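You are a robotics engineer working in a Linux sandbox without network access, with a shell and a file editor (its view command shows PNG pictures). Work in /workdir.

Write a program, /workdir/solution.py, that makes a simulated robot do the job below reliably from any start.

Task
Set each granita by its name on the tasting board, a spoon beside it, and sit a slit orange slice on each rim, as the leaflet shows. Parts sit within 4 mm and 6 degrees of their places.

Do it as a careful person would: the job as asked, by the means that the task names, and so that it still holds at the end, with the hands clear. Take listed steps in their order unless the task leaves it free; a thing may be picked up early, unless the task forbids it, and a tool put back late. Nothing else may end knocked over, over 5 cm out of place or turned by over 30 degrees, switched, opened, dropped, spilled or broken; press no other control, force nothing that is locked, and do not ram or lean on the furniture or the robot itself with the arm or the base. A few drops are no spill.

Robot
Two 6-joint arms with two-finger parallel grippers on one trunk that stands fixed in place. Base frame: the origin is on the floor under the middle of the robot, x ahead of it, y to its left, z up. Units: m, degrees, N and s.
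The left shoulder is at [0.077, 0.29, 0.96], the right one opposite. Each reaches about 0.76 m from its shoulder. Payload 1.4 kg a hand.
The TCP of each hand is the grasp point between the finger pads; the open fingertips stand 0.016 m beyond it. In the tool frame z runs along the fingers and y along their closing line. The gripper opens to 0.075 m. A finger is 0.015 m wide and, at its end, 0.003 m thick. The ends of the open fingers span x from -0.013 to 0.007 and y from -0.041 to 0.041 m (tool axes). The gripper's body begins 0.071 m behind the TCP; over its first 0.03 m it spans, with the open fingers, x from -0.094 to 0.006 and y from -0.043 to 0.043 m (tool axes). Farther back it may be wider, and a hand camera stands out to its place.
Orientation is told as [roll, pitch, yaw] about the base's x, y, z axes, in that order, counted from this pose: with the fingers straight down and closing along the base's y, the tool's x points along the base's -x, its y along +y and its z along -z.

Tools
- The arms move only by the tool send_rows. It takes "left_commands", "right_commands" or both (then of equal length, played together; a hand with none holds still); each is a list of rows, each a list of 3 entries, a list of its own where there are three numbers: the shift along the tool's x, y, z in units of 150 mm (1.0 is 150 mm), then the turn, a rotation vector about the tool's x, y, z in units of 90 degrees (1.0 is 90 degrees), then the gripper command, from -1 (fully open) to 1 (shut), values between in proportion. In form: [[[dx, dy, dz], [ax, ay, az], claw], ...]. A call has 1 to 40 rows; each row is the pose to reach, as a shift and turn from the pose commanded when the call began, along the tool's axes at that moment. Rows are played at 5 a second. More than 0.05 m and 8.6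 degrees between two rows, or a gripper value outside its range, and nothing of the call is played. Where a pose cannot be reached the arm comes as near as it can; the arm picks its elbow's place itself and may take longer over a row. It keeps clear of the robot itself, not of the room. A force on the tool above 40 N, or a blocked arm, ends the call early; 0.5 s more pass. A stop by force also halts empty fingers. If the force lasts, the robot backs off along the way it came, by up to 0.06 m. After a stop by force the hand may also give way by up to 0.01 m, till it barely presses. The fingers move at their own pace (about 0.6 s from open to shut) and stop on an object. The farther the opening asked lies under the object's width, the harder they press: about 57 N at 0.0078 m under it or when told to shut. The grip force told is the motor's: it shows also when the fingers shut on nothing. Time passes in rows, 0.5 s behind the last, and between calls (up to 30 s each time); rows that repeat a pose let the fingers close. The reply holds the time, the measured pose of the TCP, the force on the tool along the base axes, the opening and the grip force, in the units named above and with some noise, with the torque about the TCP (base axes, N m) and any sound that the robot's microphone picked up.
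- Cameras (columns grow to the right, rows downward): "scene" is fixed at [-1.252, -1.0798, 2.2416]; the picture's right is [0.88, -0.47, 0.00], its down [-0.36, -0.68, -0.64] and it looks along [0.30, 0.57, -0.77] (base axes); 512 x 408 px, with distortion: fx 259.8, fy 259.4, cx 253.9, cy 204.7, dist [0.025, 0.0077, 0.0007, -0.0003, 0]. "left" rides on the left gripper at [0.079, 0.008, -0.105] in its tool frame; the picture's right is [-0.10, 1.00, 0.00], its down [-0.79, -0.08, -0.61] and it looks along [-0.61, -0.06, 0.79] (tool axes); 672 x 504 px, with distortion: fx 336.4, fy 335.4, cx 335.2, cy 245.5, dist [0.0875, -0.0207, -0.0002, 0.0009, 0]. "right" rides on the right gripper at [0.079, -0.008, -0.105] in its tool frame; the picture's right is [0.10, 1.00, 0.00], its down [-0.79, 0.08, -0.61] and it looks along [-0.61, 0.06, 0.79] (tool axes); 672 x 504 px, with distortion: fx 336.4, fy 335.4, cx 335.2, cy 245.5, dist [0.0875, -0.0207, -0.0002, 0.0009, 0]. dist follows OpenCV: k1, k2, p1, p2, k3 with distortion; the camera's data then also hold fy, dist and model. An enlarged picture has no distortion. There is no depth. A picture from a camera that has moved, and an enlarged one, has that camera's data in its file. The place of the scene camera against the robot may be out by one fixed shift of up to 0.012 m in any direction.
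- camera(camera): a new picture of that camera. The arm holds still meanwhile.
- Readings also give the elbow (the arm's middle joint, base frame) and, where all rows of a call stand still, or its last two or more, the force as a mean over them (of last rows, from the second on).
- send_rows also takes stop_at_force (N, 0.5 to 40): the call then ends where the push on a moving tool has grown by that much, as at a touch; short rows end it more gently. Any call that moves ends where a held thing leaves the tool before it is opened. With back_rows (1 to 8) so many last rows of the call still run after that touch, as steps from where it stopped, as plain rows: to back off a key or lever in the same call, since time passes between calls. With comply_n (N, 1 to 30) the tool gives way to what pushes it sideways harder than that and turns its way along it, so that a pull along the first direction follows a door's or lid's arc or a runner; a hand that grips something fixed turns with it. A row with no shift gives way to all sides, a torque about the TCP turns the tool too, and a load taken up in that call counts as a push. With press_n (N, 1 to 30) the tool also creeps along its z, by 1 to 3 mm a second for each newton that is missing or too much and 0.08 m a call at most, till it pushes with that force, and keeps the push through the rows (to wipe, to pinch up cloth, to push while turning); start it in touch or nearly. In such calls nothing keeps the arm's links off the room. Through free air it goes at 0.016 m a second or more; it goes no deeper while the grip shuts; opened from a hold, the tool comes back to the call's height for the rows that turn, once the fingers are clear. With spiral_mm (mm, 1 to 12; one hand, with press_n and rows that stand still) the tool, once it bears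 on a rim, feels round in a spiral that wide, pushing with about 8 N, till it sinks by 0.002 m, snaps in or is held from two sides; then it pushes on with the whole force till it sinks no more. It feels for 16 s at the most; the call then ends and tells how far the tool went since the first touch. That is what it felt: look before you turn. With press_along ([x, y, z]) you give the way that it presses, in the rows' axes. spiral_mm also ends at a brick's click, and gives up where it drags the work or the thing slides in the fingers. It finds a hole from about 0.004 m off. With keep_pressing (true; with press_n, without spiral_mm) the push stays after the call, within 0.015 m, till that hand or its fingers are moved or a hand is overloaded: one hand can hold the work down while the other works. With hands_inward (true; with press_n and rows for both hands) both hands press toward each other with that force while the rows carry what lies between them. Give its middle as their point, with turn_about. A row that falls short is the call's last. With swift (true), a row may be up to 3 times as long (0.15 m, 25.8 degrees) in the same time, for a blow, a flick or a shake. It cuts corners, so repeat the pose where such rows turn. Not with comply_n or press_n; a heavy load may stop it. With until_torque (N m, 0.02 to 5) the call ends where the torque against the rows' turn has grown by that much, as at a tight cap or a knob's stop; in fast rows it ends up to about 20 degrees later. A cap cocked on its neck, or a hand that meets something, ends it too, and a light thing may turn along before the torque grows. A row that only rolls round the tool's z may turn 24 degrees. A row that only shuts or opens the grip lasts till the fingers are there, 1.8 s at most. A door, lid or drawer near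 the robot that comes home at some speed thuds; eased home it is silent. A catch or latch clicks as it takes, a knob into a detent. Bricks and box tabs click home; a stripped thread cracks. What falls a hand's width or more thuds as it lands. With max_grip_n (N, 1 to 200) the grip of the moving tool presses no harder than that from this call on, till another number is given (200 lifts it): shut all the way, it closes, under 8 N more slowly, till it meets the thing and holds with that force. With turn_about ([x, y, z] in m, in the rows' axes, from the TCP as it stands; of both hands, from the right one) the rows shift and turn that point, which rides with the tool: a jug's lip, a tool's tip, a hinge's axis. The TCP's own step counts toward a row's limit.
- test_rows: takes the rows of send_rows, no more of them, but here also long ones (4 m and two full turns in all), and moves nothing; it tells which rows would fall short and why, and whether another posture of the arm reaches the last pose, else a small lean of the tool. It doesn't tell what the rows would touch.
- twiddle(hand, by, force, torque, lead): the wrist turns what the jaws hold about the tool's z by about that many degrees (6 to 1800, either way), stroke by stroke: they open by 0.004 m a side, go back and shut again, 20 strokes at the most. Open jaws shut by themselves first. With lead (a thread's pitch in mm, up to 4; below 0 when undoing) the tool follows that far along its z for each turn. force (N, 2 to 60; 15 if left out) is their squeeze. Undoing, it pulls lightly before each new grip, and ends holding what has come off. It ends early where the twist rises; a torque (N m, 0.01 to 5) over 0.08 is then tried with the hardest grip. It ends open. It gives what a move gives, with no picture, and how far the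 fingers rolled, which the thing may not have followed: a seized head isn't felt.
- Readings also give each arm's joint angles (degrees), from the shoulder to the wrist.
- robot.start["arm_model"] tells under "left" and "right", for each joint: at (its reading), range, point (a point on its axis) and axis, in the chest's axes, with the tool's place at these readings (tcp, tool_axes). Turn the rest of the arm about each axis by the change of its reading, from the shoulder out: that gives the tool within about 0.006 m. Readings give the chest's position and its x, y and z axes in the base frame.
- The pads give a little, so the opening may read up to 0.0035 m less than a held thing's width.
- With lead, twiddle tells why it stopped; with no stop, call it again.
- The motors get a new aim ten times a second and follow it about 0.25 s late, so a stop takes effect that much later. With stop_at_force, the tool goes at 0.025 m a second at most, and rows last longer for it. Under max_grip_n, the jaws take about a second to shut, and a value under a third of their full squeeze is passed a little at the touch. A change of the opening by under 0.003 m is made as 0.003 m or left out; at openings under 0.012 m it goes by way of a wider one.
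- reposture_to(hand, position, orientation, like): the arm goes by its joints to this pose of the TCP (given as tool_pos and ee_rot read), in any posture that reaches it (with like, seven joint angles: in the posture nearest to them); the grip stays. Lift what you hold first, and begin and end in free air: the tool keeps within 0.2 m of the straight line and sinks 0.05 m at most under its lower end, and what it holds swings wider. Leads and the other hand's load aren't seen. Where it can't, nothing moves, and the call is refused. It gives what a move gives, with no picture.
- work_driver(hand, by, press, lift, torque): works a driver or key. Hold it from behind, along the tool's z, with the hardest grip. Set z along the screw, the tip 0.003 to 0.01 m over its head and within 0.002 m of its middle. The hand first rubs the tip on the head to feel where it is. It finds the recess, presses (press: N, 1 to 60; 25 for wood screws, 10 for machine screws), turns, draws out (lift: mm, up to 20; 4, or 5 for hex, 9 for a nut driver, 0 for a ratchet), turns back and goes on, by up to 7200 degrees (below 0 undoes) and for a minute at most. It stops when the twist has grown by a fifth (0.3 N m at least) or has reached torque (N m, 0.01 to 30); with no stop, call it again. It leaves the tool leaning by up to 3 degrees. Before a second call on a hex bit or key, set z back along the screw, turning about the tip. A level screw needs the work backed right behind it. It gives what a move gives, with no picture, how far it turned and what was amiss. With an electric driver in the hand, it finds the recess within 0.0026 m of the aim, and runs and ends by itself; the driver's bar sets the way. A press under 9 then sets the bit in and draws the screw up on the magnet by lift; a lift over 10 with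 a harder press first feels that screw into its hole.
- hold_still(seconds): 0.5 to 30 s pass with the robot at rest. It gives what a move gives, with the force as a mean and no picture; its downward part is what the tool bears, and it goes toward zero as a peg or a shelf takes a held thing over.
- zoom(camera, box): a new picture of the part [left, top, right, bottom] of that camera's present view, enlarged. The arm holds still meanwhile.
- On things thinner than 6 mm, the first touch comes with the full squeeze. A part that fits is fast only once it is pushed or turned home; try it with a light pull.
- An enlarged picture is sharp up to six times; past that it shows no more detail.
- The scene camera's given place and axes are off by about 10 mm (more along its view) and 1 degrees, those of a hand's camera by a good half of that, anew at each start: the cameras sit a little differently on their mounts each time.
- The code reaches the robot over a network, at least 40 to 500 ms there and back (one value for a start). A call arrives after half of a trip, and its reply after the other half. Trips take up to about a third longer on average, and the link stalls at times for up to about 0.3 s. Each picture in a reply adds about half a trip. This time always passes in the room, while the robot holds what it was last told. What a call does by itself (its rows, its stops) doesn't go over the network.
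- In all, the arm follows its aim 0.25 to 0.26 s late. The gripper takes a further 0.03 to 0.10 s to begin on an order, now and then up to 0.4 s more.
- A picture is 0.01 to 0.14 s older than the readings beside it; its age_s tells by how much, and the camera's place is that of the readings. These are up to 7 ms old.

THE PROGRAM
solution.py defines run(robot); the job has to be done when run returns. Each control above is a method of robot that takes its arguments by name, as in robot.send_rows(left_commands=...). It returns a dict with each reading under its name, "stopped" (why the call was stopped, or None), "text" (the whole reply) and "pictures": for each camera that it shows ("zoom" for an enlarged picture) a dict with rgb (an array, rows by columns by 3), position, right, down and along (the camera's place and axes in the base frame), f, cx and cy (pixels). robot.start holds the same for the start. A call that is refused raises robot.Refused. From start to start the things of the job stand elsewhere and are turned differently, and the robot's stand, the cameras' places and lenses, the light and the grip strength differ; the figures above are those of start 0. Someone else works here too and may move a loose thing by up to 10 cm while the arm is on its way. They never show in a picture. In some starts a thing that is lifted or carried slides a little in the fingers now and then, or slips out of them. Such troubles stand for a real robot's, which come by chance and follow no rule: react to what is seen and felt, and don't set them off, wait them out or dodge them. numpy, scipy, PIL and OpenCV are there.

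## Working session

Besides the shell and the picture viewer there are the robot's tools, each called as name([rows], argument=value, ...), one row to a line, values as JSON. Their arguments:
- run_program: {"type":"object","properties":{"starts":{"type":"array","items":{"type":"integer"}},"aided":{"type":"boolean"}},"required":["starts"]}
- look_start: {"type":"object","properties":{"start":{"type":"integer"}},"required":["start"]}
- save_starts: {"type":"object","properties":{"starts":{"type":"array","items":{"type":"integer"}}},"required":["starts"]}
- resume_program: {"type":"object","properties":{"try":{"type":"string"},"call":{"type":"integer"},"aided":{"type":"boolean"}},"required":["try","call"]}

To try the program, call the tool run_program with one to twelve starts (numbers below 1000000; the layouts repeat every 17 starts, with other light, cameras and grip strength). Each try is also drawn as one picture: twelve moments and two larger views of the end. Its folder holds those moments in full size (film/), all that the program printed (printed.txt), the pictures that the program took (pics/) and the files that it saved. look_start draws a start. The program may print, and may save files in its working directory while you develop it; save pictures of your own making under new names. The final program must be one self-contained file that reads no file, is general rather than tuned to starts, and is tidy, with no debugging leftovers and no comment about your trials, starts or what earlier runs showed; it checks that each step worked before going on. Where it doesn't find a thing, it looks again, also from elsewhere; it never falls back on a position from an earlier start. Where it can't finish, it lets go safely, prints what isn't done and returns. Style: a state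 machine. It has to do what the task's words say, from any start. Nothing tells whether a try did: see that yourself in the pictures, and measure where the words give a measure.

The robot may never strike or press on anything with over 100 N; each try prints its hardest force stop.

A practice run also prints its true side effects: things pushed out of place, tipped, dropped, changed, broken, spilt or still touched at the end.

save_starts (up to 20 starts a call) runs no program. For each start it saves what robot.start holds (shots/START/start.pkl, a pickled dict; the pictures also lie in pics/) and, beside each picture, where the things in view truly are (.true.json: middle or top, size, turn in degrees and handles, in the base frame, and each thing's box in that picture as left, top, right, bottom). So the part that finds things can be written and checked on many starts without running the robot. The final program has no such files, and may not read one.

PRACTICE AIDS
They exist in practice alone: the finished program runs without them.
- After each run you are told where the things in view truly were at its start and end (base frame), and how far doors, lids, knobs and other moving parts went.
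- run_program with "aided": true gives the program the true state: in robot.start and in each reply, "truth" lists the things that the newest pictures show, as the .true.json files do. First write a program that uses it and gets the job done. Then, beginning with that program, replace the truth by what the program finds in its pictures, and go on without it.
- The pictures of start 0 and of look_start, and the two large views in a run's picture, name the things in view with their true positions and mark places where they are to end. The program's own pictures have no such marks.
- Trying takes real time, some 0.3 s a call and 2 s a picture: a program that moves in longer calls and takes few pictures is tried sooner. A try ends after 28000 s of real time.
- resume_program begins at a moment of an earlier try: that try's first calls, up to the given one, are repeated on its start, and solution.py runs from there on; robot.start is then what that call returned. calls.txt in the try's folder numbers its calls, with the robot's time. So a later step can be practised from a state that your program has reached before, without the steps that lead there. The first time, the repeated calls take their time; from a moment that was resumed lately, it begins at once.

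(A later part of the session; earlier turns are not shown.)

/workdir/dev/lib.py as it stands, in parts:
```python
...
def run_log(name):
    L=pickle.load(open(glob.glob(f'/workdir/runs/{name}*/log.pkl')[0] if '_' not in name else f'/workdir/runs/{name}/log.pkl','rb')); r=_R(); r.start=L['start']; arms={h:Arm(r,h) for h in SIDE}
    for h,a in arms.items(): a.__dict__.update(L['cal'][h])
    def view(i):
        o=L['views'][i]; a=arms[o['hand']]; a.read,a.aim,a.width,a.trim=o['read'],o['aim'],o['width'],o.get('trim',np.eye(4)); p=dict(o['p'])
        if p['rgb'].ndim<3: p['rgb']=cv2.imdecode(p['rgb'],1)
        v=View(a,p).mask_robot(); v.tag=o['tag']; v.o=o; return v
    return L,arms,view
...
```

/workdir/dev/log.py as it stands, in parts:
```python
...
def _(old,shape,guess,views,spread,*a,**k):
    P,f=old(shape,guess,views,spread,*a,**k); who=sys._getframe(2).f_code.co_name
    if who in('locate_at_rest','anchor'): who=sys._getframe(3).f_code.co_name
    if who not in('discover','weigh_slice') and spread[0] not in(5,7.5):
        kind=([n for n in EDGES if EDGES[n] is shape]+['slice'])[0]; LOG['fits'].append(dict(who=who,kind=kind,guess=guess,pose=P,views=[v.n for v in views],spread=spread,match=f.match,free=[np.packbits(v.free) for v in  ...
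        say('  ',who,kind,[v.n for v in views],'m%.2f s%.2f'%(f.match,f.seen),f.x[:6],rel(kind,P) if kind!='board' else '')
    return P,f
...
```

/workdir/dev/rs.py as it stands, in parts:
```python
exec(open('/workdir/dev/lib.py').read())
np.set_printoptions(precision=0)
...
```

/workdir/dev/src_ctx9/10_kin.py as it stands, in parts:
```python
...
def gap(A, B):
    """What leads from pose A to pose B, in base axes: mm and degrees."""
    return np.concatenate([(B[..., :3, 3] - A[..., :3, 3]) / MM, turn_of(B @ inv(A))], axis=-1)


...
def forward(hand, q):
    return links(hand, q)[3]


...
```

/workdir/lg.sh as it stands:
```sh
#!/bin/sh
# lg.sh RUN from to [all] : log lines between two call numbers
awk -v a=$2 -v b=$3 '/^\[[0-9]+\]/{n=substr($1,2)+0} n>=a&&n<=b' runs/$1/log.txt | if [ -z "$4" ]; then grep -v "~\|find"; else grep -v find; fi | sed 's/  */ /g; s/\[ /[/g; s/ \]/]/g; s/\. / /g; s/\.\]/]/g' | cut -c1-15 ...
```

View /workdir/runs/022_start78/film.png

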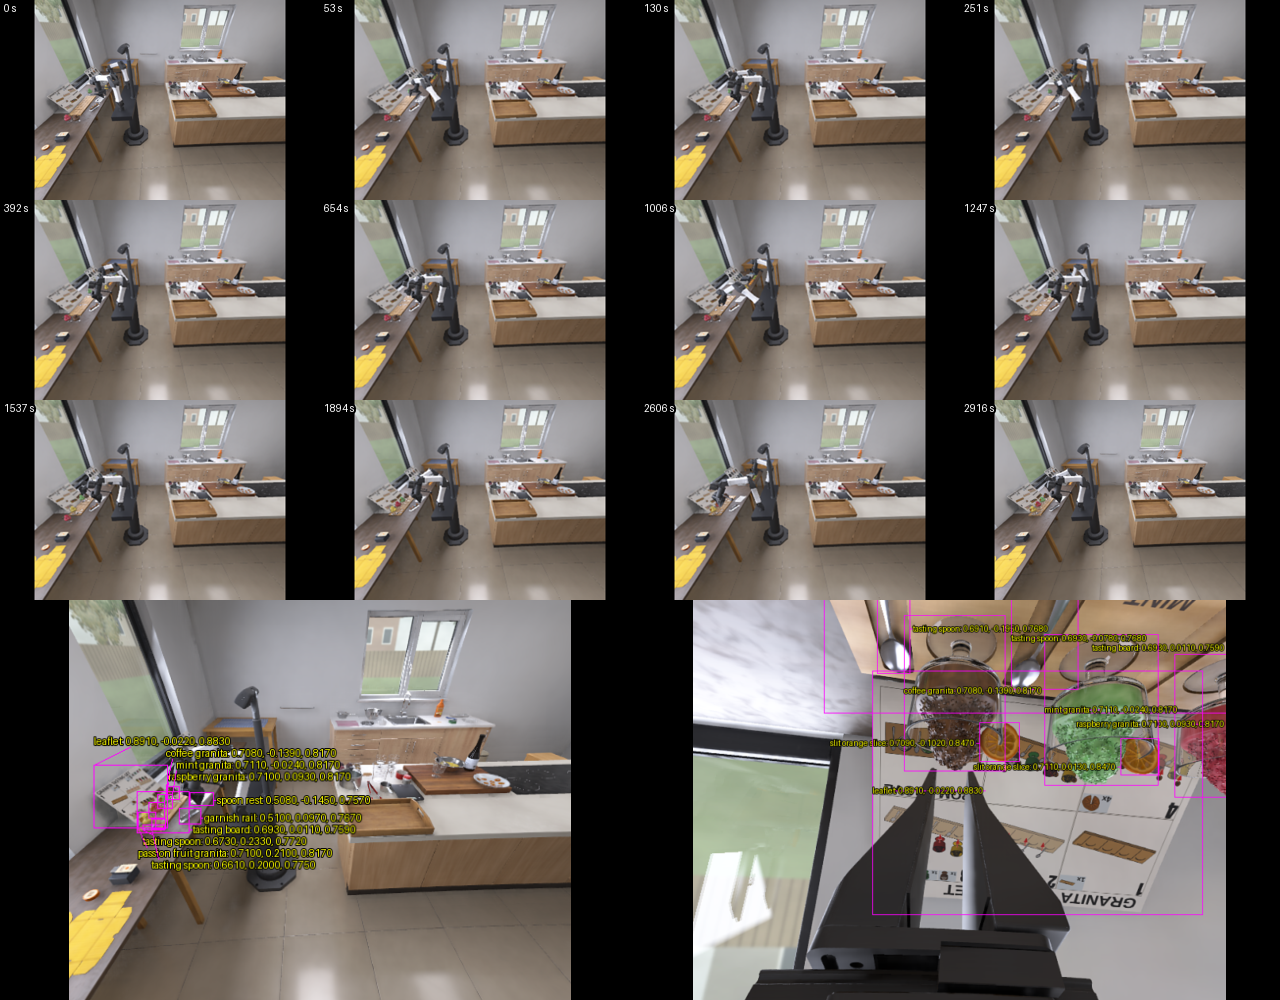

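```bash
cd /workdir && cat > dev/trk.py <<'EOF'
exec(open('/workdir/dev/lib.py').read())
L,arms,view=run_log(sys.argv[1]); V=L['views']; last=set()
for i,v in enumerate(V):
    cur={tuple(t['centre']) for t in v['truth'].values() if sys.argv[2] in t['name']}
    new=[c for c in cur if all(np.linalg.norm(np.subtract(c,o))>.003 for o in last)]
    if new and v['call']>=int(sys.argv[3]): print(i,v['call'],v['tag'],v['hand'],new)
    last=cur
EOF
python3 dev/trk.py 022_start78 'tasting spoon' 500; ./lg.sh 022_start78 1161 1330 | cut -c1-170
```

```text
190 720 put glass left [(0.68, 0.228, 0.772), (0.664, 0.206, 0.776)]
191 744 check glass left [(0.661, 0.199, 0.775), (0.674, 0.233, 0.772)]
377 1438 lift spoon right [(0.691, -0.197, 0.783)]
378 1441 put spoon right [(0.692, -0.194, 0.783)]
[1161] pick slice the raspberry slice left
 reach_for slice [275] m0.48 s1.00 [0 0 2.2 -0 -0.2 0] [-133 -162.2 13] yaw65.9 tilt90.0 roll-0.4 | true [-134 -162 13] y-114 t90
 grip w1.6 f30.1
[1169] lift slice
[1172] transfer slice
[1173] put slice
 hang glass [276] m0.59 s0.63 [0.7 0.3 1.4 -0.1 -0.1 -0] [-81.4 18.4 50.4] yaw0.0 tilt0.2 | true [-82 19 49] y-40 t0
 WATCH True right off29 el29 d0.36
 watch glass [277] m0.57 s1.00 [-1.9 3.4 0.7 0 0.1 -0] [-83.8 21.4 49.7] yaw-0.0 tilt0.2 | true [-82 19 49] y-40 t0
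 watch slice [277] m0.84 s0.80 [0.9 -0.3 -0 0.1 0.3 0.5] [-112.6 -7.9 105.2] yaw36.2 tilt89.4 roll-0.4 | true [-113 -7 106] y-121 t90
 watch glass [278] m0.60 s1.00 [0.2 -0.7 -0.3 -0 0 -0] [-81.7 17.3 48.7] yaw-0.0 tilt0.0 | true [-82 19 49] y-40 t0
 watch slice [278] m0.85 s0.85 [-0.9 -0.7 -0 0 0 -0] [-112.4 -3.2 100.8] yaw35.1 tilt89.9 roll0.7 | true [-113 -3 102] y49 t90
 watch glass [279] m0.59 s1.00 [-0.3 -0.3 0.3 0 0.1 -0] [-82.1 17.7 49.3] yaw-0.0 tilt0.1 | true [-82 19 49] y-40 t0
 watch slice [279] m0.84 s0.79 [-0.6 -0 -0 0 0 0] [-111.9 -3 91] yaw35.1 tilt90.0 roll-0.1 | true [-112 -2 91] y-165 t90
 watch glass [280] m0.58 s0.98 [-0.5 -0.2 0.2 -0 0.2 -0] [-82.3 17.9 49.2] yaw-0.0 tilt0.2 | true [-83 19 49] y-40 t0
 watch slice [280] m0.75 s0.83 [0.7 -0.4 -0 0 0 0] [-111.5 -3 82] yaw34.8 tilt89.4 roll-0.4 | true [-112 -3 84] y-117 t90
[1194] check slice
 close_ups glass [281] m0.66 s1.00 [0.5 0.3 -0.3 -0.2 -0.4 -0] [-81.9 18.5 48.7] yaw-0.0 tilt0.5 | true [-83 19 49] y-40 t0
 close_ups glass [282] m0.62 s0.34 [-0.7 1 1.6 -0.1 -0.1 0] [-82.8 19.1 50.6] yaw0.0 tilt0.1 | true [-83 19 49] y-40 t0
 inspect slice [281, 282] m0.62 s1.00 [0 -0.8 1.6 -0 -1.7 1.4] [-111 -4.3 78.2] yaw33.3 tilt90.0 roll1.4 | true [-112 -3 79] y45 t90
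 ==> the raspberry slice not done
[1202] push slice
[1202] turn slice
 reach_for glass [283] m0.53 s0.37 [0.3 1.1 1.2 -0.2 0.3 -0] [-81.4 19.2 50.2] yaw-0.0 tilt0.3 | true [-83 19 49] y-40 t0
 grip w3.8 f13.0
[1221] check slice
 close_ups glass [284] m0.57 s0.87 [1.5 -0.8 0.6 -0.2 0.1 -0] [-80.3 17.4 49.6] yaw-0.0 tilt0.2 | true [-81 18 49] y-60 t0
 close_ups glass [285] m0.67 s0.39 [1.1 1.4 0.3 -0.2 0.1 0] [-80.9 19.6 49.3] yaw-0.0 tilt0.2 | true [-81 18 49] y-60 t0
 inspect slice [284, 285] m0.64 s1.00 [0.2 0 -0.1 0 12.1 0.9] [-117.4 9.2 78.3] yaw21.9 tilt89.6 roll2.3 | true [-116 9 79] y8 t90
 ==> the raspberry slice not done
[1227] push slice
 reach_for glass [286] m0.42 s0.56 [0.4 0 1.9 0 0 -0] [-81.6 18 50.9] yaw-0.0 tilt0.0 | true [-81 18 49] y-60 t0
[1243] check slice
 close_ups glass [287] m0.59 s0.79 [1.2 0 0.5 0 -0.2 -0] [-81 18 49.5] yaw-0.0 tilt0.2 | true [-82 17 49] y-59 t0
 close_ups glass [288] m0.64 s0.36 [0 0.4 0.2 -0.1 0.1 -0] [-81.9 18.6 49.2] yaw-0.0 tilt0.1 | true [-82 17 49] y-59 t0
 inspect slice [287, 288] m0.61 s1.00 [-0.1 -0.6 2.9 -0 -1 3.1] [-118.7 15.1 78.4] yaw-1.0 tilt90.0 roll3.1 | true [-118 15 79] y8 t91
 ==> the raspberry slice DONE
[1249] choose slice
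[1249] review slice
 close_ups board [289] m0.84 s0.10 [0.4 0.5 0.4 0.1 0 -0.1] 
 close_ups board [291] m0.81 s0.11 [0.6 0.4 1 0 0 -0.1] 
 review spoon [290, 292] m0.23 s0.75 [-2.4 3 -0.5 -1.2 -2.7 -5] [-145.1 -2.6 0.9] yaw85.0 tilt3.0 | true [-142 1 0] y89 t2
 close_ups board [293] m0.88 s0.14 [0 0.3 0.8 0 0 -0.1] 
 close_ups board [295] m0.90 s0.15 [-1.7 -0.3 0.6 0.2 0.2 -0.2] 
 inspect spoon [294, 296] m0.29 s0.90 [-5.6 -4.8 4.2 1.3 -0.6 1.5] [-137.1 -5.6 5.6] yaw91.5 tilt1.4 | true [-142 1 0] y89 t2
 close_ups board [297] m0.86 s0.14 [-0.5 0.5 0.6 -0 0 -0] 
 inspect spoon [294, 296, 298] m0.28 s0.93 [-5.7 -4.5 4 4.1 -0.6 2] [-137.2 -5.8 5.4] yaw92.0 tilt4.1 | true [-142 1 0] y89 t2
 review glass [290, 292] m0.61 s1.00 [-0.1 1.5 -0.8 0.5 -0.2 -0] [-198.3 19 48.2] yaw-0.0 tilt0.6 | true [-199 17 49] y-164 t0
 review glass [290] m0.61 s1.00 [-0.4 1.5 -0.1 0.4 -0.1 -0] [-198.5 19.2 48.9] yaw-0.0 tilt0.4 | true [-199 17 49] y-164 t0
 review glass [292] m0.58 s1.00 [-0.1 1 -1.4 0.4 -0.1 0] [-198.1 18.7 47.6] yaw0.0 tilt0.4 | true [-199 17 49] y-164 t0
 review slice [290, 292] m0.78 s1.00 [-0.4 -0.2 -1.4 -0 1.7 0.1] [-235 19.4 78.8] yaw1.7 tilt90.0 roll0.1 | true [-236 19 79] y-6 t89
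 close_ups board [299] m0.79 s0.21 [0.1 0.5 -0.4 0.1 0.1 0] 
 close_ups board [301] m0.82 s0.20 [-0.2 0 0.5 -0 0 -0] 
 review spoon [300, 302] m0.26 s0.58 [-4.1 0.5 -0.9 0.4 -2.7 -1.2] [-26.5 -4.3 0.5] yaw88.8 tilt2.7 | true [-27 -1 0] y90 t2
 close_ups board [303] m0.89 s0.17 [-0.1 0.3 0.6 0 -0 -0] 
 close_ups board [305] m0.93 s0.15 [-1.2 0.8 0.9 0.2 0.2 -0.1] 
 inspect spoon [304, 306] m0.27 s0.89 [0.9 -5.7 2.4 3.7 -2.7 3.9] [-20 0.8 3.8] yaw93.8 tilt4.6 | true [-27 -1 0] y90 t2
 close_ups board [307] m0.92 s0.15 [-0.7 0.2 -0.1 0.1 -0 -0.2] 
 inspect spoon [304, 306, 308] m0.28 s0.93 [-4 -5.1 2.4 13.9 -1.1 5.1] [-19.9 -4 3.7] yaw94.9 tilt13.9 | true [-27 -1 0] y90 t2
 review glass [300, 302] m0.67 s1.00 [0.6 0.8 -0.9 0.1 -0.4 0] [-81.7 18.8 48.1] yaw-0.0 tilt0.4 | true [-82 17 49] y-59 t0
 review glass [300] m0.67 s1.00 [-0.1 0.9 -0.8 0 -0.1 -0] [-82.2 18.9 48.2] yaw-0.0 tilt0.1 | true [-82 17 49] y-59 t0
 review glass [302] m0.67 s1.00 [0.9 0.6 -0.7 0 -0.3 0] [-81.3 18.6 48.3] yaw0.0 tilt0.3 | true [-82 17 49] y-59 t0
 review slice [300, 302] m0.81 s1.00 [-0.8 -1.7 1.8 0 0.2 -0] [-119.4 16.2 77.3] yaw0.2 tilt90.0 roll-0.0 | true [-118 15 79] y8 t91
 close_ups board [309] m0.81 s0.26 [0.3 -0.3 0.1 0.2 -0.2 -0] 
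 close_ups board [311] m0.85 s0.24 [0.6 0 0.3 0.1 -0.1 -0.1] 
 review spoon [310, 312] m0.73 s0.61 [-1.1 2 -0.6 3.1 -2.4 0.4] [88.3 -1.3 0.8] yaw90.3 tilt4.0 | true [89 0 0] y91 t2
 review glass [310, 312] m0.63 s1.00 [0.8 1.5 -0.8 -0.2 -0.3 0] [34.5 19.7 48.2] yaw0.0 tilt0.4 | true [35 18 49] y94 t0
 review glass [310] m0.66 s1.00 [0.4 1.5 -0.6 -0.1 -0.2 0] [34.3 19.5 48.4] yaw0.0 tilt0.2 | true [35 18 49] y94 t0
 review glass [312] m0.60 s1.00 [0.7 2.4 -1 0.1 -0 0] [34.7 20.3 48] yaw0.0 tilt0.1 | true [35 18 49] y94 t0
 review slice [310, 312] m0.68 s1.00 [-0.8 -0.8 -0.5 -0 1.7 3] [-3.4 18.5 78.2] yaw1.7 tilt89.9 roll3.0 | true [-2 18 79] y-4 t90
 close_ups board [313] m0.87 s0.28 [1.1 1.3 0.7 0.3 -0.1 -0] 
 close_ups board [315] m0.85 s0.21 [0.8 2.4 2.4 0.1 -0 -0.2] 
 review spoon [314, 316] m0.78 s1.00 [-0.6 -0.2 0.9 -0.6 -0.1 0.1] [206.2 -0.6 2.3] yaw90.1 tilt0.6 | true [206 -2 0] y90 t2
 review glass [314, 316] m0.67 s1.00 [-0.5 0.7 -1 0.7 0 -0] [149.5 18 48] yaw0.0 tilt0.7 | true [150 15 49] y45 t0
 review glass [314] m0.67 s1.00 [-1 0.6 -1.2 0.3 0.1 -0] [149.1 18.3 47.8] yaw-0.0 tilt0.4 | true [150 15 49] y45 t0
 review glass [316] m0.65 s1.00 [-0 0.3 -0.8 0.6 -0 -0] [150 17.8 48.2] yaw-0.0 tilt0.6 | true [150 15 49] y45 t0
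 review slice [314, 316] m0.72 s1.00 [0.3 1.6 0.9 -0 2 0.3] [113.7 17.1 80.6] yaw2.0 tilt90.0 roll0.3 | true [113 16 79] y-7 t90
[1299] choose slice
[1299] check spoon
 close_ups board [317] m0.92 s0.17 [-0.9 2.7 2.6 0.2 0.1 -0.1] 
 close_ups board [319] m0.95 s0.19 [-1.4 1.7 1.4 0.3 0.3 -0.1] 
 inspect spoon [318, 320] m0.32 s0.92 [-2 9.4 0 -4.3 -1.6 -0.9] [-35.7 -2.1 1.4] yaw89.2 tilt4.6 | true [-27 -1 0] y90 t2
 close_ups board [321] m0.90 s0.17 [-1.1 2.4 2.7 0.1 0.1 -0.1] 
 inspect spoon [318, 320, 322] m0.39 s0.85 [5.9 8.3 2.1 -1.5 -2.4 -1.3] [-34.4 5.8 3.5] yaw88.7 tilt2.8 | true [-27 -1 0] y90 t2
!!! Setback('a spoon is not where it was expected')
 ==> the raspberry spoon not done
[1314] recover spoon
[1314] take_stock spoon
 fitted board [325, 323, 324, 333] m0.53 s0.62 [-1.5 1.8 2.4 0.1 0.3 -0.1] 
 weigh rail [333, 327, 328, 336] m0.75 s0.92 [-3.2 0.7 2.1 -0.6 -0.1 -1.6] [-87.3 -183.9 1.1] yaw156.0 tilt0.7 | true [-86 -183 -1] y-24 t0
 weigh rail [333, 327, 328, 336] m0.75 s0.92 [1.3 1.4 2.1 -0.6 -0.1 1.4] [-87 -184 1.1] yaw155.9 tilt0.6 | true [-86 -183 -1] y-24 t0
 weigh rail [330, 333] m0.51 s1.00 [-5 1 0.6 -0.1 -0.4 -2.3] [221.1 2 -0.4] yaw89.3 tilt0.5 | true [-86 -183 -1] y-24 t0
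 weigh rail [334, 328, 329, 335] m0.40 s0.98 [1.1 3.3 0.7 0.1 -0 1.6] [163.3 -214.6 -0.3] yaw171.1 tilt0.1 | true [-86 -183 -1] y-24 t0
 weigh rail [334, 336] m0.26 s0.93 [0.5 4.2 0 -0 0.1 -1] [38.4 -487.6 -1] yaw90.6 tilt0.1 | true [-86 -183 -1] y-24 t0
 weigh rail [325, 324, 333, 323] m0.43 s0.93 [-7.3 -6.2 1.4 -0 -0.1 -1.4] [-66.9 2.6 0.4] yaw90.2 tilt0.1 | true [-86 -183 -1] y-24 t0
 weigh rail [326, 325, 334, 335] m0.43 s0.89 [-2.7 -5.6 0.7 0.5 -0.1 -7.7] [152.7 -132.7 -0.3] yaw170.9 tilt0.5 | true [-86 -183 -1] y-24 t0
 weigh rail [323, 334, 324, 335] m0.36 s0.94 [-0.8 -1.2 -4.3 -0 0.1 -1.6] [91.3 -194.9 -5.3] yaw-99.0 tilt0.1 | true [-86 -183 -1] y-24 t0
 weigh rail [324, 323, 327, 328] m0.35 s0.97 [-2.7 -3.1 1.2 0.3 0 -2.1] [-243.6 11.2 0.2] yaw98.5 tilt0.3 | true [-86 -183 -1] y-24 t0
 weigh rail [326, 334, 335, 328] m0.43 s0.95 [-0.3 -4.1 1.9 0.6 -0 1.5] [147.2 -175.3 0.9] yaw171.1 tilt0.6 | true [-86 -183 -1] y-24 t0
 weigh rail [325, 323, 324, 334] m0.35 s0.82 [-8.3 1.6 -0.1 0.1 0.1 -1.6] [96.2 -152.8 -1.1] yaw-99.1 tilt0.1 | true [-86 -183 -1] y-24 t0
 weigh rail [334, 328, 335, 329] m0.41 s0.99 [0.7 3.8 -1.2 0 0.1 -1.6] [141.7 -211.9 -2.2] yaw171.0 tilt0.1 | true [-86 -183 -1] y-24 t0
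 weigh rail [326, 335, 330, 329] m0.53 s0.78 [0.6 -2.6 -0.8 0.2 -0.1 1.5] [180.2 -46.8 -1.8] yaw-179.9 tilt0.2 | true [-86 -183 -1] y-24 t0
 weigh rail [326, 334, 335, 328] m0.35 s0.95 [2.7 -4.9 1.6 0.2 0.1 1.3] [146.3 -180.9 0.6] yaw170.8 tilt0.2 | true [-86 -183 -1] y-24 t0
 weigh rail [326, 334, 328, 329] m0.38 s0.98 [-1.9 -5.5 1.6 0 -0.1 -1.5] [168.3 -183.3 0.6] yaw171.0 tilt0.1 | true [-86 -183 -1] y-24 t0
 weigh rail [325, 323, 324, 334] m0.35 s0.82 [-2.1 -1.5 0.4 0 0.1 -1.7] [96.3 -152.3 -0.6] yaw-99.1 tilt0.1 | true [-86 -183 -1] y-24 t0
 weigh rail [334, 328, 335, 329] m0.41 s0.99 [-1.1 -1.2 -1.2 0 0.1 1.4] [141.6 -212.2 -2.2] yaw171.0 tilt0.1 | true [-86 -183 -1] y-24 t0
 weigh rail [326, 335, 330, 329] m0.42 s0.79 [-3.7 -3.3 3.6 0.1 -0.1 1.5] [197 -51.4 2.6] yaw-180.0 tilt0.1 | true [-86 -183 -1] y-24 t0
 weigh rail [330, 333] m0.41 s1.00 [0.5 -1.9 1.5 0.2 -0.4 1.4] [232.9 12.1 0.5] yaw-90.1 tilt0.4 | true [-86 -183 -1] y-24 t0
 weigh rail [326, 334, 329, 335] m0.41 s0.99 [-0.7 -3.6 -0.1 -0.3 -0.1 -1.5] [169.4 -180.1 -1.1] yaw171.1 tilt0.3 | true [-86 -183 -1] y-24 t0
 weigh rail [334, 328, 329, 335] m0.38 s0.96 [-0.3 -3.6 -0.6 0.1 0.2 -1.3] [161.9 -244.3 -1.6] yaw-179.7 tilt0.2 | true [-86 -183 -1] y-24 t0
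 weigh rail [324, 326, 333, 329] m0.46 s0.91 [3.8 2.7 0.5 0.2 -0.1 1.4] [85.8 0.1 -0.5] yaw-90.0 tilt0.2 | true [-86 -183 -1] y-24 t0
 weigh rail [326, 325, 334, 335] m0.40 s0.94 [-0.1 6.3 -1.4 -0 0.1 4.5] [174.1 -153.8 -2.4] yaw171.0 tilt0.1 | true [-86 -183 -1] y-24 t0
 weigh rail [335, 336] m0.26 s1.00 [0.1 -1.7 -0.1 -0 -0 1.5] [-14.7 -437.9 -1.1] yaw-179.9 tilt0.0 | true [-86 -183 -1] y-24 t0
 weigh rail [326, 324, 325, 334] m0.43 s0.77 [-3 0.5 1.5 -0 -0 -1.6] [158.3 -107.8 0.5] yaw171.0 tilt0.0 | true [-86 -183 -1] y-24 t0
 weigh rail [326, 324, 325, 334] m0.42 s0.78 [3 4.1 1.8 -0 0 -1.6] [156.6 -107.4 0.8] yaw170.9 tilt0.0 | true [-86 -183 -1] y-24 t0
 weigh rail [324, 323, 327, 328] m0.33 s1.00 [-1.9 -0.9 1 -0.1 -0.1 -0.7] [-240.8 -1 0] yaw177.9 tilt0.1 | true [-86 -183 -1] y-24 t0
 weigh rail [329, 334, 335] m0.27 s0.95 [1.6 -0.4 -1.1 0 0.1 -0.9] [312.2 -245.4 -2] yaw-179.4 tilt0.1 | true [-86 -183 -1] y-24 t0
 weigh rest [326, 334, 335, 328] m0.61 s0.88 [0.4 -0.2 1.8 0.2 0.3 -1.6] [155.1 -184.6 -9.1] yaw171.0 tilt0.4 | true [156 -185 -11] y-9 t0
 weigh rest [326, 334, 335, 328] m0.81 s0.85 [-0.3 0.2 1.2 -0.3 -0.5 -1.6] [155.2 -184.6 -9.8] yaw-9.1 tilt0.6 | true [156 -185 -11] y-9 t0
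 weigh rest [326, 334, 335, 328] m0.61 s0.88 [5 -0.6 1.9 0.2 0.4 -1.6] [155.2 -184.7 -9.1] yaw171.0 tilt0.4 | true [156 -185 -11] y-9 t0
 weigh rest [326, 334, 335, 328] m0.81 s0.85 [-4.9 0.6 1.2 -0.3 -0.5 -1.6] [155.3 -184.7 -9.8] yaw-9.1 tilt0.6 | true [156 -185 -11] y-9 t0
 weigh rest [326, 330, 333] m0.43 s0.93 [-2.1 3.7 0.4 -0.1 0.2 1] [197.7 8.4 -10.6] yaw-90.4 tilt0.2 | true [156 -185 -11] y-9 t0
 weigh rest [326, 330, 333] m0.44 s0.95 [-0.5 -7.7 -1.8 0 -0.7 1.2] [201.6 5.7 -12.8] yaw89.8 tilt0.7 | true [156 -185 -11] y-9 t0
 weigh rest [325, 323, 324, 326] m0.45 s0.70 [-5.4 -0.8 0.7 -0.2 -0.2 1.4] [48.7 14.9 -10.3] yaw-90.0 tilt0.3 | true [156 -185 -11] y-9 t0
 weigh rest [325, 323, 324, 326] m0.49 s0.69 [6 -5.3 -0.6 0.1 0.4 1.2] [54.8 15.4 -11.6] yaw89.7 tilt0.4 | true [156 -185 -11] y-9 t0
 weigh rest [326, 325, 334, 335] m0.42 s0.77 [-1.7 -6.8 2.1 -0.2 0.3 -4.6] [166.5 -106.9 -8.9] yaw170.9 tilt0.4 | true [156 -185 -11] y-9 t0
 weigh rest [326, 325, 334, 335] m0.32 s0.81 [1 -2.3 1.4 -0.1 -0.3 -4.7] [165.1 -115.9 -9.5] yaw-9.1 tilt0.3 | true [156 -185 -11] y-9 t0
 weigh rest [326, 330, 329, 333] m0.48 s0.81 [2.3 13 0.7 -0 0.7 1.3] [166.9 -26.3 -10.3] yaw179.9 tilt0.7 | true [156 -185 -11] y-9 t0
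 weigh rest [326, 330, 329, 333] m0.41 s0.80 [-6.1 0.5 2.1 0.2 -0.3 1.4] [163.5 -12.8 -8.9] yaw-0.0 tilt0.4 | true [156 -185 -11] y-9 t0
 weigh rest [325, 323, 324, 326] m0.47 s0.69 [-3.3 -3.8 -1.4 -0.1 0.5 -1.7] [54.8 13.3 -12.4] yaw89.8 tilt0.5 | true [156 -185 -11] y-9 t0
 weigh rest [325, 323, 324, 326] m0.47 s0.70 [3.8 -3 4 -0 0.5 -1.5] [48.1 12.4 -7] yaw-89.9 tilt0.5 | true [156 -185 -11] y-9 t0
 weigh rest [336] m0.48 s0.89 [-3.9 -3 -2.8 -0.4 0.2 -1.2] [101.1 -507.5 -13.8] yaw-179.7 tilt0.4 | true [156 -185 -11] y-9 t0
 weigh rest [336] m0.47 s0.89 [3.9 3 -2.7 0.4 -0.2 -1.2] [101.1 -507.5 -13.7] yaw0.4 tilt0.4 | true [156 -185 -11] y-9 t0
 weigh rest [323, 324, 335, 328] m0.23 s0.88 [1.7 9.2 3.4 -0 -0 1.2] [19.2 -177 -7.6] yaw-90.2 tilt0.0 | true [156 -185 -11] y-9 t0
 weigh rest [323, 324, 335, 328] m0.24 s0.89 [-5.1 -4.2 -2.8 0.1 0.1 1.8] [14.1 -180.2 -13.8] yaw90.3 tilt0.2 | true [156 -185 -11] y-9 t0
 weigh rest [326, 325, 334, 335] m0.28 s0.82 [1.4 -0.2 -1.1 0.2 0.3 1.3] [160.4 -124.5 -12.1] yaw179.9 tilt0.3 | true [156 -185 -11] y-9 t0
 weigh rest [326, 325, 334, 335] m0.26 s0.84 [-1.1 0.2 -1.2 -0.2 -0.3 1.3] [160.7 -124.4 -12.2] yaw-0.2 tilt0.4 | true [156 -185 -11] y-9 t0
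 weigh rest [333, 328, 327, 336] m0.20 s0.89 [3.1 -4.4 0.3 0.1 -0 0.2] [-67.1 -133.9 -10.7] yaw169.7 tilt0.1 | true [156 -185 -11] y-9 t0
 weigh rest [333, 328, 327, 336] m0.19 s0.88 [-2.8 2.1 0.6 0 0.2 -0.2] [-67.2 -136.3 -10.4] yaw-10.7 tilt0.2 | true [156 -185 -11] y-9 t0
 weigh rest [325, 323, 324, 328] m0.29 s0.76 [1.4 -2.8 -0.5 0.1 -0 1.4] [-7.4 -129.2 -11.5] yaw170.9 tilt0.1 | true [156 -185 -11] y-9 t0
 weigh rest [325, 323, 324, 328] m0.27 s0.76 [-1.8 8.1 -0.1 -0 -0 1.6] [-6.9 -123.9 -11.1] yaw-8.8 tilt0.1 | true [156 -185 -11] y-9 t0
 weigh rest [333, 327, 328, 336] m0.23 s0.90 [3.2 -0.4 -0.3 0.1 0.1 -4.6] [-106 -210.8 -11.3] yaw156.0 tilt0.2 | true [156 -185 -11] y-9 t0
 weigh rest [333, 327, 328, 336] m0.34 s0.89 [1 3.1 -4.3 -0.3 0 -4.4] [-101.1 -209.6 -15.3] yaw-23.9 tilt0.3 | true [156 -185 -11] y-9 t0
 weigh rest [333, 327, 328, 336] m0.22 s0.89 [-2.4 -2.8 0.4 -0 0.1 3.8] [-69.6 -142.2 -10.6] yaw179.4 tilt0.1 | true [156 -185 -11] y-9 t0
 weigh rest [333, 327, 328, 336] m0.23 s0.89 [-2.6 2.7 0.2 -0 -0.1 3.8] [-74.6 -141.8 -10.8] yaw-0.6 tilt0.1 | true [156 -185 -11] y-9 t0
 weigh rest [325, 324, 323, 328] m0.19 s0.78 [-11.5 -3.4 1.6 0 0 -2.2] [-16.7 -128.8 -9.4] yaw155.3 tilt0.0 | true [156 -185 -11] y-9 t0
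 weigh rest [325, 324, 323, 328] m0.23 s0.70 [-4.7 -6 2.3 -0 -0.1 -1.7] [-35.3 -131.3 -8.7] yaw-24.1 tilt0.1 | true [156 -185 -11] y-9 t0
 weigh rest [335, 336] m0.18 s0.88 [5.2 -5.3 -1.2 -0.1 -0.1 1.4] [-41.2 -479.1 -12.2] yaw-90.0 tilt0.1 | true [156 -185 -11] y-9 t0
 weigh rest [335, 336] m0.21 s0.86 [-7.9 -6.8 0.2 -0.1 0 1.6] [-29.1 -482.2 -10.8] yaw90.2 tilt0.1 | true [156 -185 -11] y-9 t0
 weigh rest [326, 325, 334, 335] m0.35 s0.79 [1.5 -6.6 0.3 0 0.5 1.3] [167.5 -109.6 -10.7] yaw170.8 tilt0.5 | true [156 -185 -11] y-9 t0
 weigh rest [326, 325, 334, 335] m0.35 s0.82 [-1.2 -1 2 0.1 -0.4 1.4] [166.3 -117.1 -9] yaw-9.0 tilt0.4 | true [156 -185 -11] y-9 t0
 weigh rest [326, 324, 325, 334] m0.29 s0.73 [-4.4 1 1.8 -0.1 0.1 -1.6] [157.9 -125.1 -9.2] yaw180.0 tilt0.1 | true [156 -185 -11] y-9 t0
 weigh rest [326, 324, 325, 334] m0.27 s0.73 [5.2 1 -1.5 -0.1 0.1 -1.7] [158.7 -123.1 -12.5] yaw-0.2 tilt0.1 | true [156 -185 -11] y-9 t0
 weigh rest [323, 324, 335, 328] m0.22 s0.89 [-2.4 0.1 -1 -0 0.1 4.1] [20.2 -179.4 -12] yaw-90.3 tilt0.1 | true [156 -185 -11] y-9 t0
 weigh rest [323, 324, 335, 328] m0.25 s0.88 [5.2 1.5 6.1 -0 0.2 4.2] [18.8 -176.5 -4.9] yaw89.7 tilt0.2 | true [156 -185 -11] y-9 t0
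 weigh rest [325, 323, 324, 328] m0.30 s0.75 [-2.6 -1.6 -1.2 0 -0 -1.3] [-8.3 -134.3 -12.2] yaw171.3 tilt0.0 | true [156 -185 -11] y-9 t0
 weigh rest [325, 323, 324, 328] m0.29 s0.72 [2.4 1.7 -0.5 0.1 0.1 -1.3] [-8.4 -134.2 -11.5] yaw-8.8 tilt0.1 | true [156 -185 -11] y-9 t0
 weigh rest [325, 323, 324, 334] m0.27 s0.71 [-0.3 2.2 -0.5 -0 -0.1 -4.9] [97.5 -154.8 -11.5] yaw89.7 tilt0.1 | true [156 -185 -11] y-9 t0
 weigh rest [325, 323, 324, 334] m0.27 s0.70 [1 5.9 -0.2 -0.2 0 -4.7] [105.5 -154.9 -11.2] yaw-90.1 tilt0.2 | true [156 -185 -11] y-9 t0
 weigh rest [334, 335, 336] m0.16 s0.79 [0 -7.5 0.8 0.1 0.1 -1.5] [27.9 -364.4 -10.2] yaw90.1 tilt0.1 | true [156 -185 -11] y-9 t0
 weigh rest [334, 335, 336] m0.18 s0.83 [9.8 -0.8 1.1 -0.1 0 -1.4] [19.8 -374.5 -9.9] yaw-89.8 tilt0.1 | true [156 -185 -11] y-9 t0
 weigh rest [326, 330, 329, 333] m0.43 s0.80 [-3 0.6 -0.7 -0 -0.1 1.4] [181.3 -23.8 -11.7] yaw180.0 tilt0.1 | true [156 -185 -11] y-9 t0
 weigh rest [326, 330, 329, 333] m0.45 s0.79 [-13 -8.2 4.6 0.2 -0.5 1.5] [165 -31 -6.4] yaw0.0 tilt0.6 | true [156 -185 -11] y-9 t0
 weigh rest [333, 336, 327, 328] m0.22 s0.94 [-4 -4.8 -0.6 0.4 -0 4.2] [-111.9 -141.4 -11.6] yaw179.7 tilt0.4 | true [156 -185 -11] y-9 t0
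 weigh rest [333, 336, 327, 328] m0.22 s0.94 [-5.5 3.7 -0.6 -0.1 -0 4.1] [-121.4 -141.9 -11.6] yaw-0.3 tilt0.1 | true [156 -185 -11] y-9 t0
 weigh rest [325, 323, 324, 328] m0.21 s0.72 [-0.5 -6.9 0.5 -0.1 0 1.2] [-12.4 -139.8 -10.5] yaw179.7 tilt0.1 | true [156 -185 -11] y-9 t0
 weigh rest [325, 323, 324, 328] m0.22 s0.69 [-0.8 7 -0.1 0 -0 1.3] [-13.7 -139.7 -11.1] yaw-0.2 tilt0.0 | true [156 -185 -11] y-9 t0
 weigh rest [336, 333] m0.30 s0.59 [-1.6 -0.3 -1.6 -0.3 0.1 -1.4] [150.9 -508.8 -12.6] yaw-179.8 tilt0.3 | true [156 -185 -11] y-9 t0
 weigh rest [336, 333] m0.31 s0.58 [1.3 -0.1 -1.4 0.3 -0.1 -1.4] [150.6 -509.2 -12.4] yaw0.2 tilt0.3 | true [156 -185 -11] y-9 t0
 weigh rest [327, 333, 328, 336] m0.28 s0.87 [-0.1 1.8 -0.3 0 0.1 -1.6] [-91.4 -217.3 -11.3] yaw156.0 tilt0.1 | true [156 -185 -11] y-9 t0
 weigh rest [327, 333, 328, 336] m0.38 s0.85 [0.6 0.4 -2.3 -0.4 0.1 -1.5] [-90.1 -215.3 -13.3] yaw-24.0 tilt0.4 | true [156 -185 -11] y-9 t0
 weigh rest [333, 327, 328, 336] m0.27 s0.90 [-2.5 1.5 2.3 -0.3 -0 3.8] [-72.4 -135.7 -8.7] yaw179.4 tilt0.3 | true [156 -185 -11] y-9 t0
 weigh rest [333, 327, 328, 336] m0.27 s0.89 [3.1 7.3 1.3 -0.1 -0 4.2] [-71.1 -126.9 -9.7] yaw-0.2 tilt0.1 | true [156 -185 -11] y-9 t0
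 weigh spoon [324, 326, 341, 342] m0.69 s0.90 [0.2 0.1 7 2.2 0.7 -0.6] [89.5 1.3 2] yaw91.0 tilt2.3 | true [89 0 0] y91 t2
 weigh spoon [326, 340, 341, 330] m0.65 s0.94 [-1.1 -0.7 4.5 5.4 -0.7 -4.9] [207.6 -2.3 -0.5] yaw90.6 tilt5.4 | true [206 -2 0] y90 t2
 weigh spoon [340, 341, 330, 333] m0.62 s1.00 [-11.1 -1.6 5.2 5 -0.6 -1] [208.1 -2.7 0.2] yaw90.5 tilt5.1 | true [206 -2 0] y90 t2
 weigh spoon [326, 340, 341, 330] m0.64 s0.94 [2 -2.5 5.3 5.7 -1.3 -5] [207.5 -3.7 0.3] yaw90.5 tilt5.9 | true [206 -2 0] y90 t2
 weigh spoon [338, 324, 323, 327] m0.37 s0.94 [-4 -0.8 -1.8 -3 0.8 0.6] [-275.8 60.9 -6.8] yaw-51.8 tilt3.1 | true [-222 -20 4] y115 t2
 weigh spoon [324, 323, 327, 328] m0.55 s0.97 [-1.1 0.6 6.3 4.3 -0.3 -0] [-227.2 -16.8 1.3] yaw115.5 tilt4.3 | true [-222 -20 4] y115 t2
 weigh spoon [326, 341, 342, 340] m0.54 s1.00 [-1.5 2.9 -0.6 3.2 2.5 1.3] [84 12.8 -5.6] yaw84.9 tilt4.0 | true [89 0 0] y91 t2
 weigh spoon [326, 341, 342, 340] m0.67 s1.00 [2.9 3.5 0 1.5 0.5 -8.3] [88.3 10 -5] yaw91.2 tilt1.6 | true [89 0 0] y91 t2
 weigh spoon [333, 327, 328, 336] m0.40 s0.92 [0.6 1.4 -2.7 -5 6 2.6] [-69.1 -198 -7.7] yaw-30.1 tilt7.9 | true [67 -186 -10] y38 t5
 weigh spoon [333, 327, 336, 328] m0.31 s0.99 [-4.6 0.6 -3.7 -4.2 -3.9 2.8] [-103.4 -200.6 -8.8] yaw146.5 tilt5.8 | true [67 -186 -10] y38 t5
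 weigh spoon [333, 327, 328, 336] m0.34 s1.00 [1.3 -0.1 -3.8 6.1 -1 1.8] [-99.3 -185.4 -8.8] yaw165.3 tilt6.2 | true [67 -186 -10] y38 t5
 weigh spoon [333, 327, 336, 328] m0.41 s1.00 [-2.4 0.5 -5.6 7.4 4.7 -2.6] [-118.4 -197.4 -10.6] yaw153.3 tilt8.8 | true [-189 -32 7] y169 t170
 weigh spoon [324, 323, 327, 328] m0.37 s1.00 [-2.5 4.8 -0.9 0.7 3.3 1.1] [-231.2 22.3 -5.9] yaw44.7 tilt3.3 | true [-222 -20 4] y115 t2
 weigh spoon [324, 326, 341, 342] m0.33 s0.89 [-3.2 -4.1 8.4 10.1 -4.6 -0.3] [93.8 3.5 3.3] yaw-101.1 tilt11.1 | true [89 0 0] y91 t2
 weigh spoon [323, 324, 326, 341] m0.36 s0.84 [-1.3 6.3 12.9 -1.7 7.2 -3.6] [86.1 -5.9 7.9] yaw-76.2 tilt7.4 | true [89 0 0] y91 t2
 weigh spoon [325, 324, 323, 333] m0.39 s0.91 [-0.1 0.8 0.5 -0.8 -2.9 0.6] [-49 84 -4.5] yaw92.2 tilt3.0 | true [-27 -1 0] y90 t2
 weigh spoon [340, 341, 342, 326] m0.26 s1.00 [4.9 0.7 1.8 -2.3 9.3 -0.7] [190.2 -163.1 -3.2] yaw10.7 tilt9.6 | true [176 -188 0] y81 t2
 weigh spoon [341, 340, 334, 328] m0.44 s1.00 [-0.3 -0.2 3.1 7.5 3.7 -3] [109.7 -233.7 -1.9] yaw168.8 tilt8.4 | true [134 -181 0] y79 t2
 weigh spoon [327, 336, 333, 337] m0.28 s0.87 [4.7 -4 0.5 0 -8.8 1.9] [-108.4 -266.6 -4.6] yaw-6.6 tilt8.8 | true [67 -188 9] y38 t5
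 weigh spoon [324, 323, 327, 328] m0.38 s1.00 [3.1 0.7 0.2 -5.4 -1.2 1.5] [-212.9 64.7 -4.8] yaw-50.9 tilt5.6 | true [-222 -20 4] y115 t2
 weigh spoon [342, 341, 340, 326] m0.40 s0.95 [3 -2.5 -9.2 5.4 5.7 0.4] [132.3 -153.8 -14.3] yaw168.2 tilt7.8 | true [134 -181 0] y79 t2
 weigh spoon [340, 342, 341, 334] m0.52 s0.84 [0.3 -2.9 -0.2 -8.4 3.1 -2.1] [170.9 -242.9 -5.2] yaw-6.8 tilt9.0 | true [176 -188 0] y81 t2
 weigh spoon [333, 327, 328, 336] m0.37 s0.95 [2.4 -5.7 4.2 -5.9 10.3 2.3] [-74.3 -186.8 -0.9] yaw149.4 tilt11.9 | true [67 -186 -10] y38 t5
 weigh spoon [326, 340, 341, 330] m0.33 s0.89 [-4.9 -3.6 1.1 -2.7 10 8.2] [221.4 1.2 -3.9] yaw-100.4 tilt10.3 | true [206 -2 0] y90 t2
 weigh spoon [341, 326, 342, 340] m0.28 s0.98 [0.9 2.6 -8.1 -2.4 -4.4 -6.6] [140.4 -130.1 -13.1] yaw-171.0 tilt5.0 | true [172 -129 -3] y82 t3
 weigh spoon [342, 341, 326, 340] m0.25 s0.97 [-4.9 -4.5 -4.3 0.8 2.1 2.6] [134 -152.9 -9.3] yaw154.2 tilt2.3 | true [134 -181 0] y79 t2
 weigh spoon [340, 341, 342, 326] m0.35 s0.99 [-5.5 0.7 -10.8 5.3 13.4 4] [185.8 -161 -15.9] yaw164.2 tilt14.4 | true [176 -188 0] y81 t2
 weigh spoon [341, 340, 334, 328] m0.47 s1.00 [0.3 1.4 -0.9 3.8 4.9 4.7] [124.8 -235.4 -5.9] yaw168.4 tilt6.2 | true [134 -181 0] y79 t2
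 inspect spoon [343, 344] m0.52 s1.00 [0.4 0.3 -1.8 -1.8 2.5 1.1] [171.4 -242.8 -7.2] yaw-6.1 tilt11.6 | true [176 -188 0] y81 t2
 inspect spoon [345, 346] m0.47 s1.00 [-1.4 2.6 0.9 -1.3 0.7 -0.8] [125.5 -238.2 -4.8] yaw167.7 tilt6.1 | true [134 -181 0] y79 t2
 inspect spoon [345, 346, 347] m0.45 s1.00 [-2.5 2.2 0.9 -3.8 -0.9 -0.5] [126.7 -238.2 -4.6] yaw167.9 tilt3.9 | true [134 -181 0] y79 t2
 close_ups board [348] m0.91 s0.13 [0.2 1 1.3 0 0 0] 
 close_ups board [350] m0.91 s0.27 [-3.2 4.4 2.5 0.3 0.1 -0.1] 
 inspect spoon [349, 351] m0.41 s0.84 [-3.8 6.7 1.7 -14.7 0.3 -2.9] [-33.5 -4.4 3] yaw87.2 tilt14.7 | true [-27 -1 0] y90 t2
 close_ups board [352] m0.96 s0.18 [-2.2 1.5 1.6 0.3 0.1 -0.2] 
 inspect spoon [349, 351, 353] m0.30 s0.86 [3.5 5.8 3.8 -4.2 -3 -3.3] [-31.9 2.7 5.2] yaw86.9 tilt5.1 | true [-27 -1 0] y90 t2
 close_ups board [354] m0.87 s0.14 [0.1 0.3 0.6 -0 0.1 0.1] 
 close_ups board [356] m0.89 s0.15 [-0.1 -1.2 0.1 0.1 0.1 -0.2] 
 inspect spoon [355, 357] m0.29 s0.93 [-5.2 -4 5.1 4.6 -1.1 1.9] [-137.5 -6.1 6.5] yaw92.0 tilt4.8 | true [-142 1 0] y89 t2
 close_ups board [358] m0.91 s0.15 [-0.7 -0.6 0.4 0 0.1 -0.1] 
 inspect spoon [355, 357, 359] m0.30 s0.92 [-6 -4.9 4.1 10.2 -0.2 1.9] [-136.2 -6.7 5.5] yaw92.0 tilt10.2 | true [-142 1 0] y89 t2
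 known {'glass': 4, 'rail': 1, 'rest': 1, 'spoon': 3, 'slice': 4} cpu53
```

```bash
cd /workdir && sed -i "s/who not in('discover','weigh_slice')/who not in('weigh','weigh_slice')/" dev/log.py && sed -i 's/grep -v "~\\|find"; else grep -v find;/grep -v "~\\|find\\|weigh"; else grep -v "find\\|weigh";/' lg.sh && sed -i '/^   weigh /d' runs/022_*/log.txt && cat > dev/t6.py <<'EOF'
exec(open('/workdir/dev/lib.py').read())
np.set_printoptions(precision=1)
L,arms,view=run_log(sys.argv[1])
for m in L['moves']:
    if int(sys.argv[2])<=m['call']<=int(sys.argv[3]):
        h=m['hand']; F=lambda q:forward(h,q)
        print(m['call'],m['tag'][:5],h[0],'n%d'%m['n'],'q',m['after'][1:4],'dq',(m['goal']-m['before'])[1:4],'miss',gap(F(m['goal']),F(m['after']))[:3],'lead',(m['aim']-m['read'])[1:5],'%.0fmm'%np.linalg.norm(gap(F(m['read']),F(m['aim']))[:3]),'sag',m['sag'][1:4],'fr',m['friction'][1:4])
EOF
python3 dev/t6.py 022_start78 580 590; echo; python3 dev/t6.py 022_start78 628 634;echo; python3 dev/t6.py 022_start78 709 719; sed -n 584,587p runs/022_start78/calls.txt | cut -c1-300
```

```text
580 pick  r n2 q [64.8 48.4 12.4] dq [ 0.  -1.1  1.4] miss [1.3 0.1 8.1] lead [ 1.6 -0.7  1.1 -0.7] 17mm sag [-0.3 -0.3 -0.1] fr [2.2 0.6 1.4]
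581 pick  r n2 q [65.5 49.6 11.3] dq [ 0.   1.8 -1.8] miss [-0.5  0.  -4.2] lead [ 0.5  0.9 -2.  -0.8] 6mm sag [-0.3  0.  -0.3] fr [2.2 0.7 1.5]
582 pick  r n2 q [65.1 49.5 11.8] dq [ 0.  -1.   0.9] miss [-1.5 -0.4 -0.8] lead [ 1.4 -1.5  1.5 -0.7] 10mm sag [-0.3 -0.3 -0.2] fr [2.2 0.9 1.6]
588 trans r n9 q [55.4 60.2 11.2] dq [-9.4 15.9 -6.3] miss [ 4.3 -0.6  4.1] lead [-3.7  1.4 -3.6  1.1] 44mm sag [-0.3 -0.1 -0.2] fr [2.2 1.  1.6]
589 put g r n6 q [54.8 65.2  6.5] dq [-0.4  4.3 -3.4] miss [ 1.4 -0.4  2. ] lead [-3.1 -0.4 -2.2 -0.7] 46mm sag [-0.2 -0.4  0.2] fr [2.2 0.8 1.4]
590 put g r n2 q [54.8 65.2  6.9] dq [0.  0.  0.6] miss [0.6 0.1 0.2] lead [-2.3 -0.4  0.1  1.6] 29mm sag [-0.2 -0.4  0.3] fr [2.2 0.8 1.5]

628 lift  r n2 q [ 16.1 132.3 -22.8] dq [ 0.   0.  -0.3] miss [-0.8  0.1 -0.6] lead [-1.6 -1.4 -2.9 -1.2] 36mm sag [-0.2 -0.4  0.4] fr [2.  1.1 1.5]
630 trans r n29 q [66.5 40.4 20.9] dq [ 49.9 -90.7  43.3] miss [ 2.  -1.3  1.2] lead [ 0.7 -0.6 -3.5  1.1] 13mm sag [-0.2 -0.   0.1] fr [2.  1.  1.6]
631 put g r n4 q [66.  44.  18.2] dq [-0.7  3.3 -2.4] miss [-0.5 -0.4 -4. ] lead [-3.3  0.1 -2.9  1. ] 50mm sag [-0.3 -0.1  0.2] fr [2.  0.9 1.5]
633 lift  r n7 q [64.4 40.3 23.3] dq [-0.7 -4.5  5.2] miss [-0.4  0.1  7.6] lead [-2.3 -1.9 -0.2  0.6] 43mm sag [ 0.  -0.3  0.2] fr [1.9 1.  1.5]
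634 lift  r n2 q [65.7 39.7 22.6] dq [ 0.8  0.  -0.4] miss [ 2.   1.3 -0.4] lead [ 0.7 -0.8 -2.8  0.6] 12mm sag [-0.2 -0.3  0.3] fr [1.8 1.  1.4]

709 pick  l n2 q [76.7 33.   7. ] dq [0.  0.  0.5] miss [-0.2 -0.1 -1. ] lead [ 1.1  0.1  1.3 -0.8] 19mm sag [0.1 0.1 0.1] fr [1.9 0.7 1.3]
710 pick  l n2 q [77.1 32.2  7.4] dq [ 0.   0.  -0.3] miss [-0.   0.4 -1.2] lead [ 0.9  0.5 -1.9 -0.4] 9mm sag [ 0.1  0.1 -0.2] fr [1.9 0.7 1.5]
713 lift  l n7 q [76.8 30.1 11.5] dq [-1.  -3.8  4.9] miss [ -3.2   2.  -19. ] lead [-3.5 -2.8 -0.  -0.4] 66mm sag [-0.2 -0.2  0.1] fr [2.  0.9 1.6]
714 lift  l n2 q [77.4 27.  13.5] dq [ 0.  -3.2  1.8] miss [-1.7  0.7 -9.2] lead [-3.  -1.7 -0.6 -0.5] 53mm sag [-0.2 -0.3  0. ] fr [2.  0.9 1.6]
715 lift  l n2 q [78.7 24.  14.9] dq [ 0.  -1.5  0.6] miss [-0.3  0.8 -8. ] lead [-3.7 -0.3 -1.3 -0.5] 53mm sag [-0.2  0.1 -0.3] fr [2.  0.8 1.4]
716 lift  l n2 q [79.4 20.4 17.7] dq [ 0.  -1.4  0.9] miss [-0.5  0.3  2.8] lead [-3.   1.  -2.9 -0.5] 40mm sag [-0.2  0.5 -0.7] fr [2.  0.6 1.3]
718 trans l n14 q [55.1 69.1 -5. ] dq [-25.2  49.  -22.8] miss [-0.4 -1.3 -8.3] lead [-3.9  0.7 -3.7  1.2] 53mm sag [-0.3  0.4 -0.5] fr [2.1 0.6 1.3]
719 put g l n2 q [55.1 70.4 -6.9] dq [-0.2  1.3 -1.8] miss [ 0.6  1.9 -0.8] lead [-3.3  0.4 -3.5  0.8] 47mm sag [-0.3  0.4 -0.4] fr [2.1 0.6 1.2]
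584 1180.4 s send_rows
585 1183.5 s send_rows
586 1183.7 s zoom
587 1184.7 s reposture_to
```

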